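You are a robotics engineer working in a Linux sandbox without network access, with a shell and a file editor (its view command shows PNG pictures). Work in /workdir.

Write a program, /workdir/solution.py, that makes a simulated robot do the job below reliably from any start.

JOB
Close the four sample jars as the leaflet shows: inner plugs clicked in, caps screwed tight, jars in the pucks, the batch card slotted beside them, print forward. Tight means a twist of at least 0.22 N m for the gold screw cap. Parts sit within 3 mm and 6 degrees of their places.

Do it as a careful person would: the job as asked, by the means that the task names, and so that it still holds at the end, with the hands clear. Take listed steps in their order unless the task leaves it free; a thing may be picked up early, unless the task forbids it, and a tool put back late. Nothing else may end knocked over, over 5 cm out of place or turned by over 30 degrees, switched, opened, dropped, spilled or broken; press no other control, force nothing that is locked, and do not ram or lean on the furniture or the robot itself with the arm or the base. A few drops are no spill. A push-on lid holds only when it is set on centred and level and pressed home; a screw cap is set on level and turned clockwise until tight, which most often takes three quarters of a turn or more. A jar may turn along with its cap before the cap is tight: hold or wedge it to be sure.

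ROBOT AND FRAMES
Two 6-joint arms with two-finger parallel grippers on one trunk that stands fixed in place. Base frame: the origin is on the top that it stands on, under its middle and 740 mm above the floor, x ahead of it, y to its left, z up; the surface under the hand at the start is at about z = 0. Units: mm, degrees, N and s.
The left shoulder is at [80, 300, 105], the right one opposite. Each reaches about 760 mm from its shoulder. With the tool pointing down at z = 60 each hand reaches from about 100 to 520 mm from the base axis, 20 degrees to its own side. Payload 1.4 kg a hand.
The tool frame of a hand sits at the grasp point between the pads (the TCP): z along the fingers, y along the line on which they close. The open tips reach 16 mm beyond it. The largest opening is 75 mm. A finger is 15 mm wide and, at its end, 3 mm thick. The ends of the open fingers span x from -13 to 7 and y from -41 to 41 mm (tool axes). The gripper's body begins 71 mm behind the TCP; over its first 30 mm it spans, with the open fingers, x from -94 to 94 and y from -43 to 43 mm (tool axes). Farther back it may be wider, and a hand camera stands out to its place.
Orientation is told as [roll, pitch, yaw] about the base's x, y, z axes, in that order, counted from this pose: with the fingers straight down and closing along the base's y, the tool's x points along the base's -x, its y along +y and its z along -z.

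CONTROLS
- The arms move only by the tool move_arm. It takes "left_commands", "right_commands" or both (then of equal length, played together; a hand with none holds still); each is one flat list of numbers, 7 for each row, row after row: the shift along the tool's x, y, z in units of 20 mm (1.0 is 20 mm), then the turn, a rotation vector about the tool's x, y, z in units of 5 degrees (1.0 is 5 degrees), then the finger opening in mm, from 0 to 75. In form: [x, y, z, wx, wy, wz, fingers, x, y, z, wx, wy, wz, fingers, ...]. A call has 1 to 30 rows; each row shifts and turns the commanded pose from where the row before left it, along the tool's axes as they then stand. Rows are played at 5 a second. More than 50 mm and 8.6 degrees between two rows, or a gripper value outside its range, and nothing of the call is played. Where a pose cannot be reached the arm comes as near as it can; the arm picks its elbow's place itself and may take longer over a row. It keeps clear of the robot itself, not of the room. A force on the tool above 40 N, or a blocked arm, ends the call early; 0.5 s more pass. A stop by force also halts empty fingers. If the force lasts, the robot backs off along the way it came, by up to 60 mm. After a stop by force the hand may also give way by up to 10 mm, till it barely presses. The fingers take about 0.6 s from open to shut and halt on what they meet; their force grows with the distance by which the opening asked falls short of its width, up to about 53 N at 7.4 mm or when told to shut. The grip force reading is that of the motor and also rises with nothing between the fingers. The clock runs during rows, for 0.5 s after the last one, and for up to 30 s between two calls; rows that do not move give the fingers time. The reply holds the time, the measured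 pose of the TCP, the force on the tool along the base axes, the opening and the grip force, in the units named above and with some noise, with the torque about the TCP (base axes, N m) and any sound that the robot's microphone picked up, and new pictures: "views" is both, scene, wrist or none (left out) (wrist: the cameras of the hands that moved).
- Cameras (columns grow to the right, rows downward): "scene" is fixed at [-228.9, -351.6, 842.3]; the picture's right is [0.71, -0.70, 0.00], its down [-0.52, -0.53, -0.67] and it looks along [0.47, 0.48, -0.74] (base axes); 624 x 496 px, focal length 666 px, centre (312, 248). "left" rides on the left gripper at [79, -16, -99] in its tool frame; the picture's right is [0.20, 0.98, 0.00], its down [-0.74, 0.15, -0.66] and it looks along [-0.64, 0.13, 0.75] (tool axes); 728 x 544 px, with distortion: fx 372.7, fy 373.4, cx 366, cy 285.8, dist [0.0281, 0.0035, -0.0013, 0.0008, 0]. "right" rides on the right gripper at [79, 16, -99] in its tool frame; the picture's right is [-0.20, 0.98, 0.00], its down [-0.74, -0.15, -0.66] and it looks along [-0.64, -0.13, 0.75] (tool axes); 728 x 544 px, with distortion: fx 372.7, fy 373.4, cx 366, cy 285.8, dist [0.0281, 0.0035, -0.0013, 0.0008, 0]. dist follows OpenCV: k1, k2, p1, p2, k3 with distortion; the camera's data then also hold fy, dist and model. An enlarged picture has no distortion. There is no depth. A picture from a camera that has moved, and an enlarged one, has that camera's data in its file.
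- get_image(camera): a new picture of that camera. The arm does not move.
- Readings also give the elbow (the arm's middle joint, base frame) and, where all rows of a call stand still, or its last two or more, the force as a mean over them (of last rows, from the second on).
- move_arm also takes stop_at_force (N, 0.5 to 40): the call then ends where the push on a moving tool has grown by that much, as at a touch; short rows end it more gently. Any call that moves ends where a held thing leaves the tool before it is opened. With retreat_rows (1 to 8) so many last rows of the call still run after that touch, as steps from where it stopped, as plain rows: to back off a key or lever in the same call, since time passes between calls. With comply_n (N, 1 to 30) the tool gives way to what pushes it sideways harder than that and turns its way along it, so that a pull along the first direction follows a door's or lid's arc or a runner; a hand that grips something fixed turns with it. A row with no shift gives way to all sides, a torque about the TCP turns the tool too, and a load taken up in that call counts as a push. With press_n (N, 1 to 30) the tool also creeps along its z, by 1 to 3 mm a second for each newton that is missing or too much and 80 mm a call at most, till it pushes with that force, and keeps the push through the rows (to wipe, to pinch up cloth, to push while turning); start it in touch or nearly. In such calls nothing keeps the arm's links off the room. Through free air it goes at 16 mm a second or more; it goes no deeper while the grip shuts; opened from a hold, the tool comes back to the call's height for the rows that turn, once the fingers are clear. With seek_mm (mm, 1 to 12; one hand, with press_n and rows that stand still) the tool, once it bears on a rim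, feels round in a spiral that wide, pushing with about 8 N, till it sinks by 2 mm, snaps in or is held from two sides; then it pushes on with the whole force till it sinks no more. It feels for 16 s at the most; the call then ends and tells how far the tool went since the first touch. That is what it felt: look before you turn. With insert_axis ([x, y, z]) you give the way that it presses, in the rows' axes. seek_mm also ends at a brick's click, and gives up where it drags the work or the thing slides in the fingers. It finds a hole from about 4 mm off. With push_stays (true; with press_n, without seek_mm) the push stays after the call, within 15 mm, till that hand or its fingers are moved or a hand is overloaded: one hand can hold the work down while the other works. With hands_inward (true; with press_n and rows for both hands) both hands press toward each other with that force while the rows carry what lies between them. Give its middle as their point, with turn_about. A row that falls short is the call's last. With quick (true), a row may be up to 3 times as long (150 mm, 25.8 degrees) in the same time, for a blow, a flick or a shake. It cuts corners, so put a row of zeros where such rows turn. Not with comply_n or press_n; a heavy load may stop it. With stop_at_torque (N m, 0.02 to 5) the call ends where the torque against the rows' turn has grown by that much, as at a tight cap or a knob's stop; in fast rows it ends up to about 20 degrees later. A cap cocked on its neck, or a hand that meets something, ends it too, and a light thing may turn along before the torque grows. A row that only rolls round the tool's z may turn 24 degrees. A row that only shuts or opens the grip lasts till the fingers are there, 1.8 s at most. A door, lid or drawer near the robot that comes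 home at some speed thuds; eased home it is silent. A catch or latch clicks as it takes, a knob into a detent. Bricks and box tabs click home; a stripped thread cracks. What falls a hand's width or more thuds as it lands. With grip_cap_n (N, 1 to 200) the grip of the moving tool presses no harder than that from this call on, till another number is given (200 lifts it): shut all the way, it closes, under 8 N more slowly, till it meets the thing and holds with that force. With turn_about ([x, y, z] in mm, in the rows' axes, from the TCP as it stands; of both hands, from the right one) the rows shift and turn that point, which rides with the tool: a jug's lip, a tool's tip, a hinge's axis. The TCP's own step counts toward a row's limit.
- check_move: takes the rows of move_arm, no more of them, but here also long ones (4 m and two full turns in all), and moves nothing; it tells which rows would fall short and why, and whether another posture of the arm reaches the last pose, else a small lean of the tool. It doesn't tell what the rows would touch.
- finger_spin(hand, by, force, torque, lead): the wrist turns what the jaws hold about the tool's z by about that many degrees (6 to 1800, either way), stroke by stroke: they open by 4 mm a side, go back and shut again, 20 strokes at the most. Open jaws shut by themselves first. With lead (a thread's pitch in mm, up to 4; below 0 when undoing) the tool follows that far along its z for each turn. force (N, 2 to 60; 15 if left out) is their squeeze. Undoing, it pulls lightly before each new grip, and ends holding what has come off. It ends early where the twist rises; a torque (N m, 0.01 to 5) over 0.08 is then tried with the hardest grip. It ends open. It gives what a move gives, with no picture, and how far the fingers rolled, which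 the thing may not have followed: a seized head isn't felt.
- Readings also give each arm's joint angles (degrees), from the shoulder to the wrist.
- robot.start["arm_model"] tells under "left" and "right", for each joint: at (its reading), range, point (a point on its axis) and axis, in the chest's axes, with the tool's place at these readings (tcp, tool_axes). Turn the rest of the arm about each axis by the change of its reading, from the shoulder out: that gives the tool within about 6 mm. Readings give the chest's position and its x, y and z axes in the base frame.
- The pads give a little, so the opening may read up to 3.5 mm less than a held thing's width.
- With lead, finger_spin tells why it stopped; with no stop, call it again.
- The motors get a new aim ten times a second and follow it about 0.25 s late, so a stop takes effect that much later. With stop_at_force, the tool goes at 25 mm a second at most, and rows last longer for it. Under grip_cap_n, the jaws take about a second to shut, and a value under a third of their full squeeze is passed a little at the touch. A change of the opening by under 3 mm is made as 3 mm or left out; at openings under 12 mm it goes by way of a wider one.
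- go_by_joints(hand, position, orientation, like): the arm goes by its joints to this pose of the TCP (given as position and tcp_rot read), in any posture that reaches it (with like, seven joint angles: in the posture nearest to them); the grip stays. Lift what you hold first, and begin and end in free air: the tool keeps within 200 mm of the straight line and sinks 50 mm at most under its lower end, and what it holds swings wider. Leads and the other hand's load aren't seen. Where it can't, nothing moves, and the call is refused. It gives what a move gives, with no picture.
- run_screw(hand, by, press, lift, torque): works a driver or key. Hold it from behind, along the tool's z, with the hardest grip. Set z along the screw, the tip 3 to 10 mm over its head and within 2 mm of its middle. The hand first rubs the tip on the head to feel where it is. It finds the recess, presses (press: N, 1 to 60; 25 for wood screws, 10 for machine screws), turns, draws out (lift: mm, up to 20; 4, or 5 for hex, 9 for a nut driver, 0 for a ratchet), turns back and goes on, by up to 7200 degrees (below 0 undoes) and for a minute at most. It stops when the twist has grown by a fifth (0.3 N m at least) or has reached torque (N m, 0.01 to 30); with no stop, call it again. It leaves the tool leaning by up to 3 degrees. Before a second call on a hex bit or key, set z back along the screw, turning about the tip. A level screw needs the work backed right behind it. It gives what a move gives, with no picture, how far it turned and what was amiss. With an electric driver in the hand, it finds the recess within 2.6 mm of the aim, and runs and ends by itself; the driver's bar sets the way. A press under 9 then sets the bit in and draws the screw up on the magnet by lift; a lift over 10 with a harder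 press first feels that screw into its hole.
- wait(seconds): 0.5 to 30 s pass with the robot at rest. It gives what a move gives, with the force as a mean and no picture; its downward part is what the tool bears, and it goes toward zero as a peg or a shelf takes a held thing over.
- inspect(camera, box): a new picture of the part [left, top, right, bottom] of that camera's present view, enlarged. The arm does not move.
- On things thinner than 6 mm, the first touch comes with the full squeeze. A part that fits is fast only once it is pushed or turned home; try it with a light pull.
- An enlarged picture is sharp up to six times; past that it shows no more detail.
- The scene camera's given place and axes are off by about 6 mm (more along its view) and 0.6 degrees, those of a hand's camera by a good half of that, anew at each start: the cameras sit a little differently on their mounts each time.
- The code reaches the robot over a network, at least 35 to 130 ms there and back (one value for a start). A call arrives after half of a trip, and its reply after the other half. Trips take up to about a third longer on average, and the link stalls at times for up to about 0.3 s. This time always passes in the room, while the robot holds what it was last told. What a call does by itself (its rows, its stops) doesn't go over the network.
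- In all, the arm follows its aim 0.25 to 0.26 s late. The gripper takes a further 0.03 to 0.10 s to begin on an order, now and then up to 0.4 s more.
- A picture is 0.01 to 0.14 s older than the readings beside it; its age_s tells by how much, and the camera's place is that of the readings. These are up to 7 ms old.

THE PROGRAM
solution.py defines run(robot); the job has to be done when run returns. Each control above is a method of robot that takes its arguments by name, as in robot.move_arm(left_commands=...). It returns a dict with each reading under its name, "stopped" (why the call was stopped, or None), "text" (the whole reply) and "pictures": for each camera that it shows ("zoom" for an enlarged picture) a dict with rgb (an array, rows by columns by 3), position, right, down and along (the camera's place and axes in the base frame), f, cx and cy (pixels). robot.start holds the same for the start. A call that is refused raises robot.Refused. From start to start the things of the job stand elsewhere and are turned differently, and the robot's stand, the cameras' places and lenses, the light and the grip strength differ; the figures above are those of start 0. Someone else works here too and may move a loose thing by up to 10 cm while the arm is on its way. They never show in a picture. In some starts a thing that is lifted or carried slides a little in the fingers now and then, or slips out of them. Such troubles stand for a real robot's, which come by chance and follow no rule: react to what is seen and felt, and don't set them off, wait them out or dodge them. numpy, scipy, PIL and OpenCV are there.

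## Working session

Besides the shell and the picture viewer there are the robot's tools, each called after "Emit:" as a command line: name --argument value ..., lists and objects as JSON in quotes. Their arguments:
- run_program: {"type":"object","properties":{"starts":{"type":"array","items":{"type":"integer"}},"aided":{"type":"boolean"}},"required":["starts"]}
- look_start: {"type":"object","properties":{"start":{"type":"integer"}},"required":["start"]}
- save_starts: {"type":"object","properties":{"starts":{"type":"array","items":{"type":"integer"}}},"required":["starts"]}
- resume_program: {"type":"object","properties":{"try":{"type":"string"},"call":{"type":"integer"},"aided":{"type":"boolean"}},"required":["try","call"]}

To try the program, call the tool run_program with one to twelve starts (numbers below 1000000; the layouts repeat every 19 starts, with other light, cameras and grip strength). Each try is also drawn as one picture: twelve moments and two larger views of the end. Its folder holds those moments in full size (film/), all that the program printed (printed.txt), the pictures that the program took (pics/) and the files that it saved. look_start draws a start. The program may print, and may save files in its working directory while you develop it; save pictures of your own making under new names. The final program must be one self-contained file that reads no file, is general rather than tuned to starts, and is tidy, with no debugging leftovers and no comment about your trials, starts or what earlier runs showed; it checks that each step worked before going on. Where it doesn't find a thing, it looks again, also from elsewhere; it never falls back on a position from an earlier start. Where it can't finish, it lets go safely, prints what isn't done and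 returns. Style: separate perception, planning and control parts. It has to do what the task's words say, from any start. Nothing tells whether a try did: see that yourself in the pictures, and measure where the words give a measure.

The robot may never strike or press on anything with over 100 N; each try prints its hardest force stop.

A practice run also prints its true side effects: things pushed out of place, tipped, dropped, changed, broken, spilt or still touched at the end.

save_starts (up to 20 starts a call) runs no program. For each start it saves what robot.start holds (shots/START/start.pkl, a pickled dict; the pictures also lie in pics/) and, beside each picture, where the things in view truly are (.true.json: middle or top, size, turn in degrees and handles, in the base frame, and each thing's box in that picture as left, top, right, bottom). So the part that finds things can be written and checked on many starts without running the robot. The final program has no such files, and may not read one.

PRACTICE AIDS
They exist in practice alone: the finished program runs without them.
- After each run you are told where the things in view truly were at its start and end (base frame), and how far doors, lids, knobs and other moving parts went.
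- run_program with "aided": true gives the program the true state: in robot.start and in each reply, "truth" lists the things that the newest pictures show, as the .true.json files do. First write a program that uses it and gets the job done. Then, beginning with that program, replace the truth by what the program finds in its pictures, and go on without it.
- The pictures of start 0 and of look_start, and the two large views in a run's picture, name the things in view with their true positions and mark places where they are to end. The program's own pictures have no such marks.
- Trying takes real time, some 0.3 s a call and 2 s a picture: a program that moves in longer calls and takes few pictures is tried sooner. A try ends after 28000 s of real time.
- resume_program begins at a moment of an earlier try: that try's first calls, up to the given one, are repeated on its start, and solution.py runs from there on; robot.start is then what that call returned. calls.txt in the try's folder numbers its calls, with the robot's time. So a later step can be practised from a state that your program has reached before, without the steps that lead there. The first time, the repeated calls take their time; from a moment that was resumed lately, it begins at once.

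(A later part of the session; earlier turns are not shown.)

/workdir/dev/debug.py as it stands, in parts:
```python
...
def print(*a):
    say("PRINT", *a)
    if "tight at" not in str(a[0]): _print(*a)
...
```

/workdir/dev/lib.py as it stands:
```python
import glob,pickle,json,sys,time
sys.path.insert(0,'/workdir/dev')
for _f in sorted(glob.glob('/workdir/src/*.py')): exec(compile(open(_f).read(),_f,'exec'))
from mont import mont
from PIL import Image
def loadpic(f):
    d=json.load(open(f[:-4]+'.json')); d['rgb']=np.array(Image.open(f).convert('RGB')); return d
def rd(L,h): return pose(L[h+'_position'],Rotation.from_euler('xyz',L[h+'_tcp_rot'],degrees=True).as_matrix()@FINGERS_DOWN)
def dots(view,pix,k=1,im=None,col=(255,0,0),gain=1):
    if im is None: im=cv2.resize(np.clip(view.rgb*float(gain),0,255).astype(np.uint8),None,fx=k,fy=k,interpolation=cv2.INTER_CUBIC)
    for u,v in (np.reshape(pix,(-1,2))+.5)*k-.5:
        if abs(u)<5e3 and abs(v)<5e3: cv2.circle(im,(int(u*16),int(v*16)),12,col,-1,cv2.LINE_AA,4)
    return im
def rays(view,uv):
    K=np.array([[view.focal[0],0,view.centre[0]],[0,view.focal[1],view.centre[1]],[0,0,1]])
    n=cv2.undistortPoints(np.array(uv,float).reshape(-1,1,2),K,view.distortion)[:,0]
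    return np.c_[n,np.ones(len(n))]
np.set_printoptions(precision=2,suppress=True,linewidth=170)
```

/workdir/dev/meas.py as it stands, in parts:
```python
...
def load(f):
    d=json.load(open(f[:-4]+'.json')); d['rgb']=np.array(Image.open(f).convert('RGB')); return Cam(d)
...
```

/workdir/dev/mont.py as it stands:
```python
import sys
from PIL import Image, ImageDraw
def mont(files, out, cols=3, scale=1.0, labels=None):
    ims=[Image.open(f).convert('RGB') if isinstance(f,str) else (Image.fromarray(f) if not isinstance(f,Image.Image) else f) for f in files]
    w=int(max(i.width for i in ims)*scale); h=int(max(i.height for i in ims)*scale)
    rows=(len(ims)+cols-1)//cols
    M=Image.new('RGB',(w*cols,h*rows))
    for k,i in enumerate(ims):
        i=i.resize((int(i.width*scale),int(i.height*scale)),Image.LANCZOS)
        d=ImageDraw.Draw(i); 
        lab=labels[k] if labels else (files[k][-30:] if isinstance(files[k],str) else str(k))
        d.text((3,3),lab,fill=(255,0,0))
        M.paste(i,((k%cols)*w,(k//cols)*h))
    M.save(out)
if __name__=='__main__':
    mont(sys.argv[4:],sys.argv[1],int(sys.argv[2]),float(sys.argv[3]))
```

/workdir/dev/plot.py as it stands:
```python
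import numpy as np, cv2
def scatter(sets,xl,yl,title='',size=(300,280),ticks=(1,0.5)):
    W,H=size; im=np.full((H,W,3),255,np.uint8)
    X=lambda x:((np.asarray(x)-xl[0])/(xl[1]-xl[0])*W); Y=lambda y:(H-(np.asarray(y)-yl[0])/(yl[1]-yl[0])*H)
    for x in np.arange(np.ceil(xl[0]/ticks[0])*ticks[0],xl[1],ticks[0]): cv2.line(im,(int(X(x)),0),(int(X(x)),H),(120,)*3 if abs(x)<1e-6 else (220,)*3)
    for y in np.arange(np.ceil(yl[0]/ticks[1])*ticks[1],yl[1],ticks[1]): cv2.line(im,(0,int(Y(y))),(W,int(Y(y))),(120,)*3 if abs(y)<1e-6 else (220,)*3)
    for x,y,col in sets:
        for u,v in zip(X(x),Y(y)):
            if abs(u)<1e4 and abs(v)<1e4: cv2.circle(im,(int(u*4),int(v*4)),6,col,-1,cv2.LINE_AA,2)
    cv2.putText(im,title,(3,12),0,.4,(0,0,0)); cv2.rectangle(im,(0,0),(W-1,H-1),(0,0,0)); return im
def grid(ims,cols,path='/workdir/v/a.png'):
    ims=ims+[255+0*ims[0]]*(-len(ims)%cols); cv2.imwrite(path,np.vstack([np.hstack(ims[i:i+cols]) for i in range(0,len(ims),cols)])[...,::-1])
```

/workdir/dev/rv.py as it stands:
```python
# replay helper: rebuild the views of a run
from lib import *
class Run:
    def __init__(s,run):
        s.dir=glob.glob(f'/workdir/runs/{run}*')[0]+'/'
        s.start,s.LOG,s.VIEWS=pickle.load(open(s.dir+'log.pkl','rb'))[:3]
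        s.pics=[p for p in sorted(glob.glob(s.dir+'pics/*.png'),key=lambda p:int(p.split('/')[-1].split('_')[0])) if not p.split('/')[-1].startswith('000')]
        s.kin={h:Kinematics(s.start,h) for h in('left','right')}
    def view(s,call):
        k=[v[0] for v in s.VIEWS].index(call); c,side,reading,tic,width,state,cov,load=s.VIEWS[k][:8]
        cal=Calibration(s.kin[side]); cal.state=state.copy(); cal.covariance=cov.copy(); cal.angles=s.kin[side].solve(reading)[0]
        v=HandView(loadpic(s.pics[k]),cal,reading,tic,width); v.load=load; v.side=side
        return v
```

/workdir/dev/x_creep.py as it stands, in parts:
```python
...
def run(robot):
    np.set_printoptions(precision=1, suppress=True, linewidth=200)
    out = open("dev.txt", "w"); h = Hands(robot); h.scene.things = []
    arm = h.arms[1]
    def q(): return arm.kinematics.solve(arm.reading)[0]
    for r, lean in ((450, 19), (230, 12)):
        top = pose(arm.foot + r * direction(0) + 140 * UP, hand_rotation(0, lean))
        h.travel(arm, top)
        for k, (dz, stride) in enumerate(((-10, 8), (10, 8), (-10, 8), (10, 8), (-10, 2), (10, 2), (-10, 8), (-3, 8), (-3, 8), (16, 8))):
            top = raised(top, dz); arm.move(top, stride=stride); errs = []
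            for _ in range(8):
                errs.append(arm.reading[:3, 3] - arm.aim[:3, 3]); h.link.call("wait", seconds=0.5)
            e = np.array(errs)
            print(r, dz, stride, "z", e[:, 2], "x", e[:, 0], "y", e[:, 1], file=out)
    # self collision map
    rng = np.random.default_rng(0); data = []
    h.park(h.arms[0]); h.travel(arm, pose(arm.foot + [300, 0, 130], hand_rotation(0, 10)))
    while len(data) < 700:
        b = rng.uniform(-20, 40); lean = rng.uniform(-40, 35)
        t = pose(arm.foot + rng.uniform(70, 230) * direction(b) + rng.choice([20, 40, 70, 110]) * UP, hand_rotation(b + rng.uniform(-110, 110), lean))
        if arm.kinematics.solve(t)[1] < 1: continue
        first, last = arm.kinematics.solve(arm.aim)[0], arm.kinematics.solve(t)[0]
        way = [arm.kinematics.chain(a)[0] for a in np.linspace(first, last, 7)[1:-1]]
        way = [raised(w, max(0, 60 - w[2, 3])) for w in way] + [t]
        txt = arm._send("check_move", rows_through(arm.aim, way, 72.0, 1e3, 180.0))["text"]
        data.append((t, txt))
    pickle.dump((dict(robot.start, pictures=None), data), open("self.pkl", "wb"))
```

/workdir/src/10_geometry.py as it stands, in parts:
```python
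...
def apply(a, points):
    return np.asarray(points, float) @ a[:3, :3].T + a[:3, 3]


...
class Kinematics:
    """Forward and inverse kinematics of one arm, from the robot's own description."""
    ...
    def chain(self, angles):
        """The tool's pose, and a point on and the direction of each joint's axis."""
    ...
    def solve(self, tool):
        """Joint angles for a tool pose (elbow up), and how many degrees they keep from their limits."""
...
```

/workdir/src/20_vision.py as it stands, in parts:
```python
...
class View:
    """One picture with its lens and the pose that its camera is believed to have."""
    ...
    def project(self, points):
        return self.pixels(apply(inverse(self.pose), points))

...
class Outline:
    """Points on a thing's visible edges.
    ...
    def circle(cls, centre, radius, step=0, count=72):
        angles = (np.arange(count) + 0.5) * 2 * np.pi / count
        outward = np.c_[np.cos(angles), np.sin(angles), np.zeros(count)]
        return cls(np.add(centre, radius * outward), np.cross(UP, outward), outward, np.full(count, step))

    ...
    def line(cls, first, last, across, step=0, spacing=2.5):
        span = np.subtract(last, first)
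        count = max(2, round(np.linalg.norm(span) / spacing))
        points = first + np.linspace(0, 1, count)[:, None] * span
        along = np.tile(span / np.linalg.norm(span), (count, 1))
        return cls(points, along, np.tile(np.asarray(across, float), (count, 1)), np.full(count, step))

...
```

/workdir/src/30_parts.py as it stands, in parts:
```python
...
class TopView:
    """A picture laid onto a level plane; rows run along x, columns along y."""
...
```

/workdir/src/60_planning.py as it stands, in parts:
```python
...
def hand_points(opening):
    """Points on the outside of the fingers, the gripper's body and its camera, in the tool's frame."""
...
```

View /workdir/v/a.png

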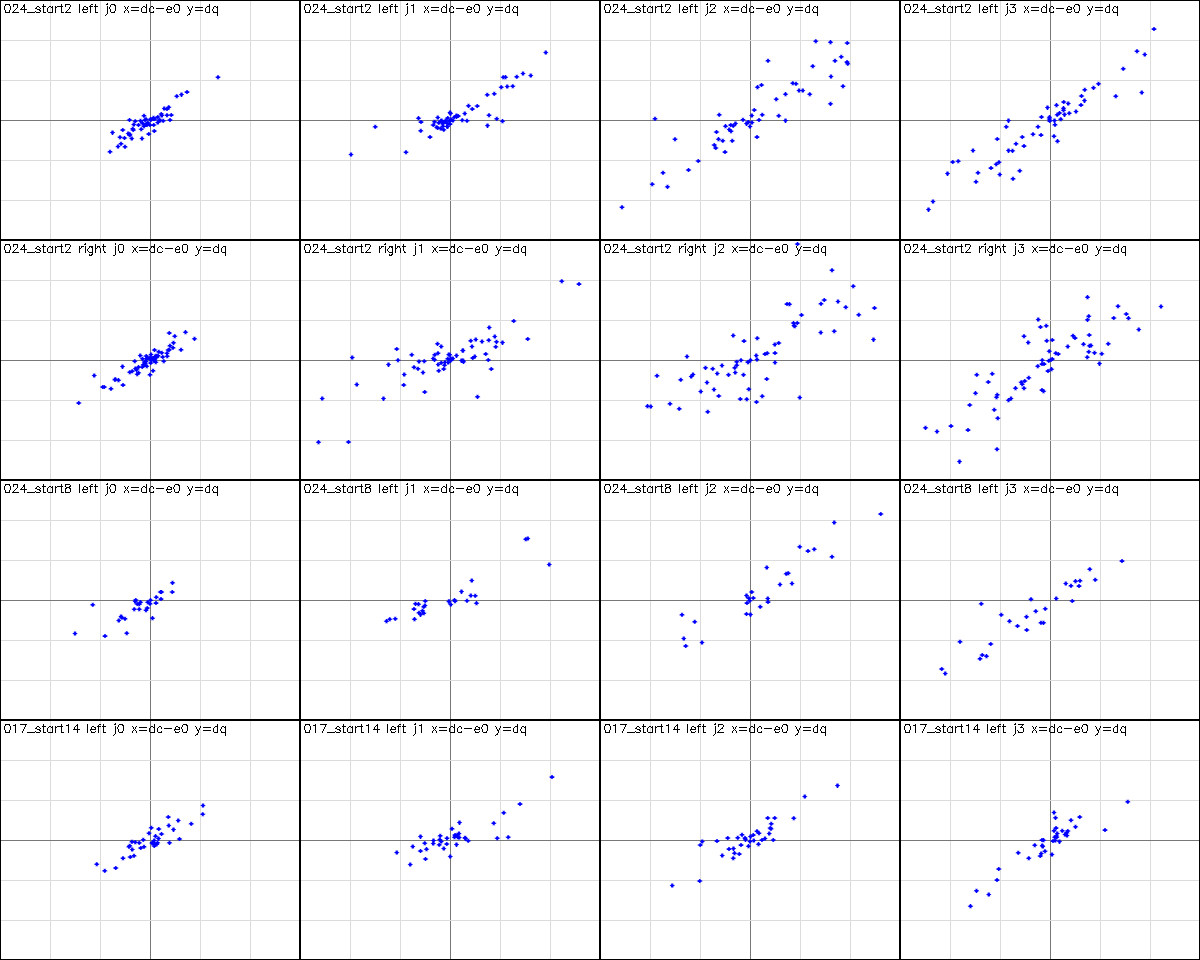

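```bash
cd /workdir/dev && python3 - <<'E'
from lib import *
from plot import *
st,data=pickle.load(open('../runs/025_start7/self.pkl','rb'))
K=Kinematics(st,'right'); P=hand_points(72.)
F=[];y=[]
def seg(p,a,b):
    t=np.clip((p-a)@(b-a)/((b-a)@(b-a)),0,1); return np.linalg.norm(p-a-t[:,None]*(b-a),axis=1)
extra=np.array([[x,yy,z] for x in(-30,30) for yy in(-30,30) for z in(-100,-140)])
for t,txt in data:
    q=K.solve(t)[0]; _,pts,_=K.chain(q); W=apply(t,P)
    d=np.linalg.norm(W[:,:2]-K.base[:2],axis=1); cam=P[:,0]>50
    F.append([d[cam].min(),d[~cam].min(),seg(W[cam],pts[1],pts[2]).min(),seg(W[~cam],pts[1],pts[2]).min(),t[2,3],q[2]]); y.append('fall' in txt)
F=np.array(F);y=np.array(y)
ims=[scatter([(F[~y,a],F[~y,b],(0,160,0)),(F[y,a],F[y,b],(255,0,0))],(0,250),(0,250),f'{a} vs {b}',(450,450),(50,50)) for a,b in((0,1),(2,3),(0,2),(1,4),(0,5),(1,5))]
grid(ims,3)
E
```

```text
(no output)
```

View /workdir/v/a.png

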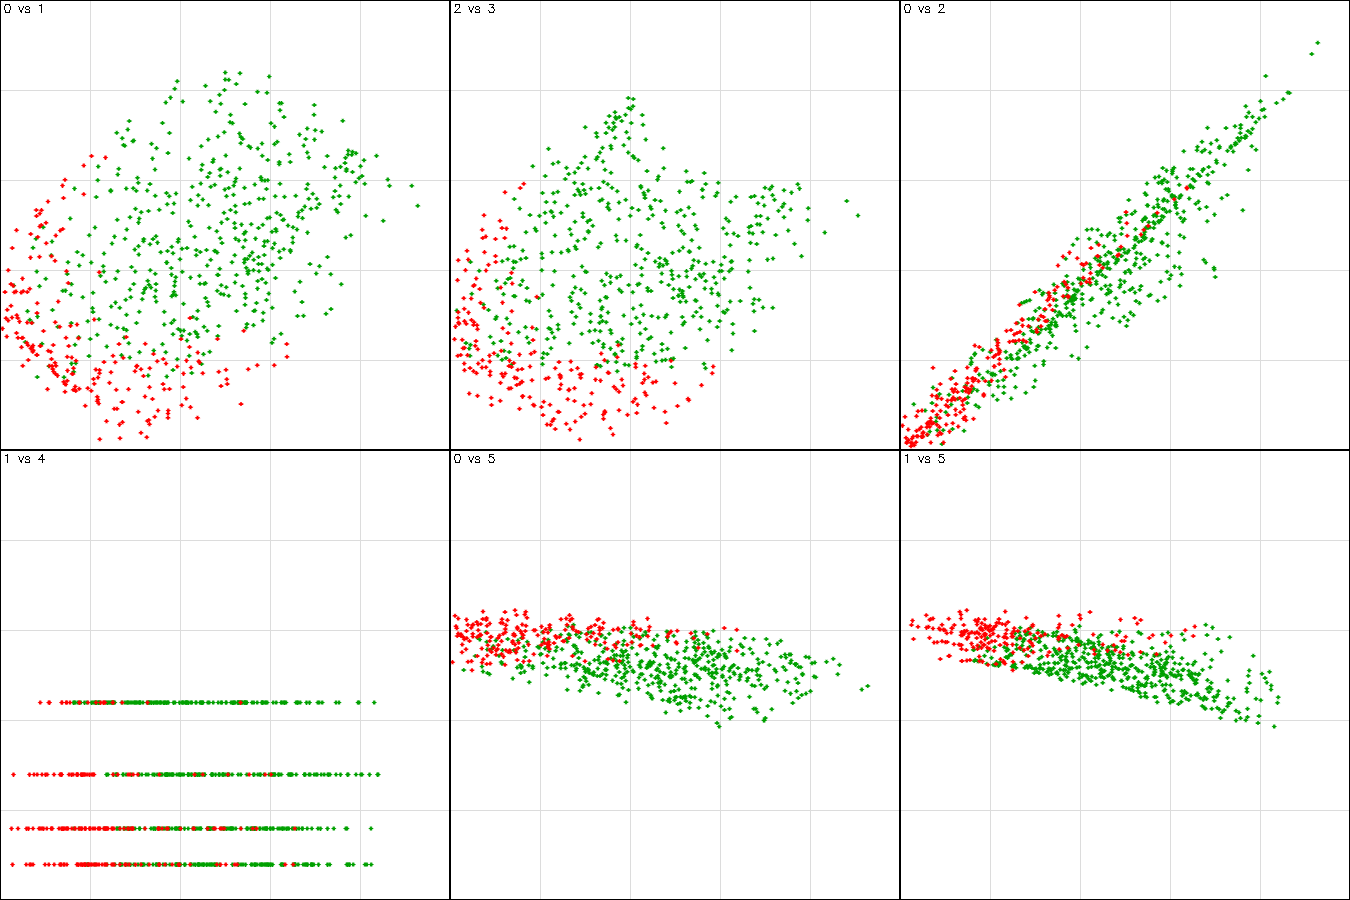

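```bash
cd /workdir/dev && python3 - <<'E'
from lib import *
from rv import *
st,data=pickle.load(open('../runs/025_start7/self.pkl','rb'))
K=Kinematics(st,'right'); P=hand_points(72.)
def seg(p,a,b):
    t=np.clip((p-a)@(b-a)/((b-a)@(b-a)),0,1); return np.linalg.norm(p-a-t[:,None]*(b-a),axis=1)
F=[];y=[]
for t,txt in data:
    q=K.solve(t)[0]; _,pts,_=K.chain(q); W=apply(t,P)
    F.append([seg(W,K.base,K.base+[0,0,70]).min(),seg(W,pts[1],pts[2]).min()]); y.append('fall' in txt)
F=np.array(F);y=np.array(y)
for a in (40,50,55,60,65,70):
    print(a,[ (b,int(((F[:,0]>a)&(F[:,1]>b)&y).sum()),int((~((F[:,0]>a)&(F[:,1]>b))&~y).sum())) for b in (30,40,45,50,55,60)])
R=Run('024_start2'); ims=[]
for c in (772,721):
    v=R.view(c); ims.append(v.rgb)
v=R.view(772); im=None
for r,z in ((17,20),(22,20)):
    im=dots(v,v.project(Outline.circle([264.8,259.1,z],r).points),2,im)
cv2.imwrite('/workdir/v/a.png',im[...,::-1])
E
```

```text
40 [(30, 61, 22), (40, 27, 43), (45, 14, 55), (50, 4, 74), (55, 1, 99), (60, 0, 132)]
50 [(30, 44, 24), (40, 19, 43), (45, 10, 55), (50, 4, 74), (55, 1, 99), (60, 0, 132)]
55 [(30, 34, 26), (40, 16, 43), (45, 8, 55), (50, 2, 74), (55, 1, 99), (60, 0, 132)]
60 [(30, 30, 29), (40, 15, 46), (45, 7, 56), (50, 2, 74), (55, 1, 99), (60, 0, 132)]
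65 [(30, 19, 32), (40, 9, 47), (45, 5, 57), (50, 1, 75), (55, 1, 99), (60, 0, 132)]
70 [(30, 8, 48), (40, 6, 61), (45, 4, 70), (50, 1, 87), (55, 1, 107), (60, 0, 134)]
```

View /workdir/v/a.png

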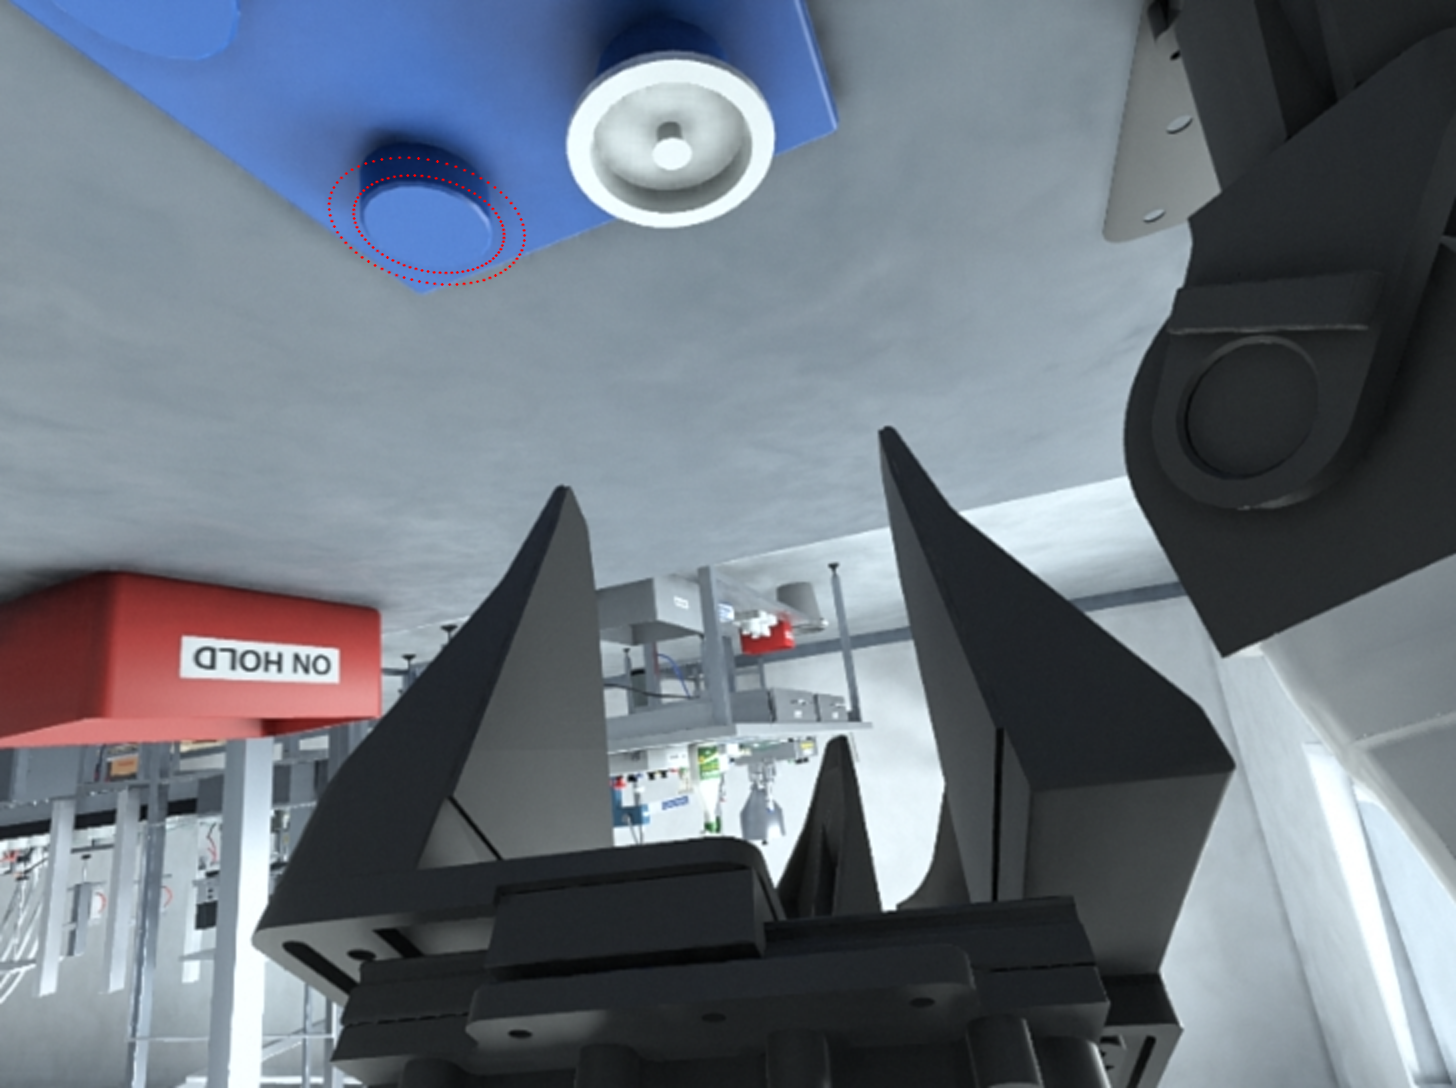

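```bash
cd /workdir/dev && python3 - <<'E'
from lib import *
ims=[]
for s in range(19):
    st=pickle.load(open(f'../shots/{s}/start.pkl','rb')); v=View(st['pictures']['scene'])
    top=TopView(v,0.0,(-100,900,-750,950),4.0); im=(top.colour*top.shown[...,None]).astype(np.uint8)[::-1,::-1].copy()
    for x in range(0,900,200): cv2.line(im,(0,int((900-x)/4)),(425,int((900-x)/4)),(0,255,0),1) if x in(0,600) else 0
    for y in(-400,0,600): cv2.line(im,(int((950-y)/4),0),(int((950-y)/4),250),(0,255,0),1)
    cv2.putText(im,str(s),(3,14),0,.5,(255,0,0)); ims.append(im)
from plot import grid
grid(ims,4)
E
```

```text
(no output)
```

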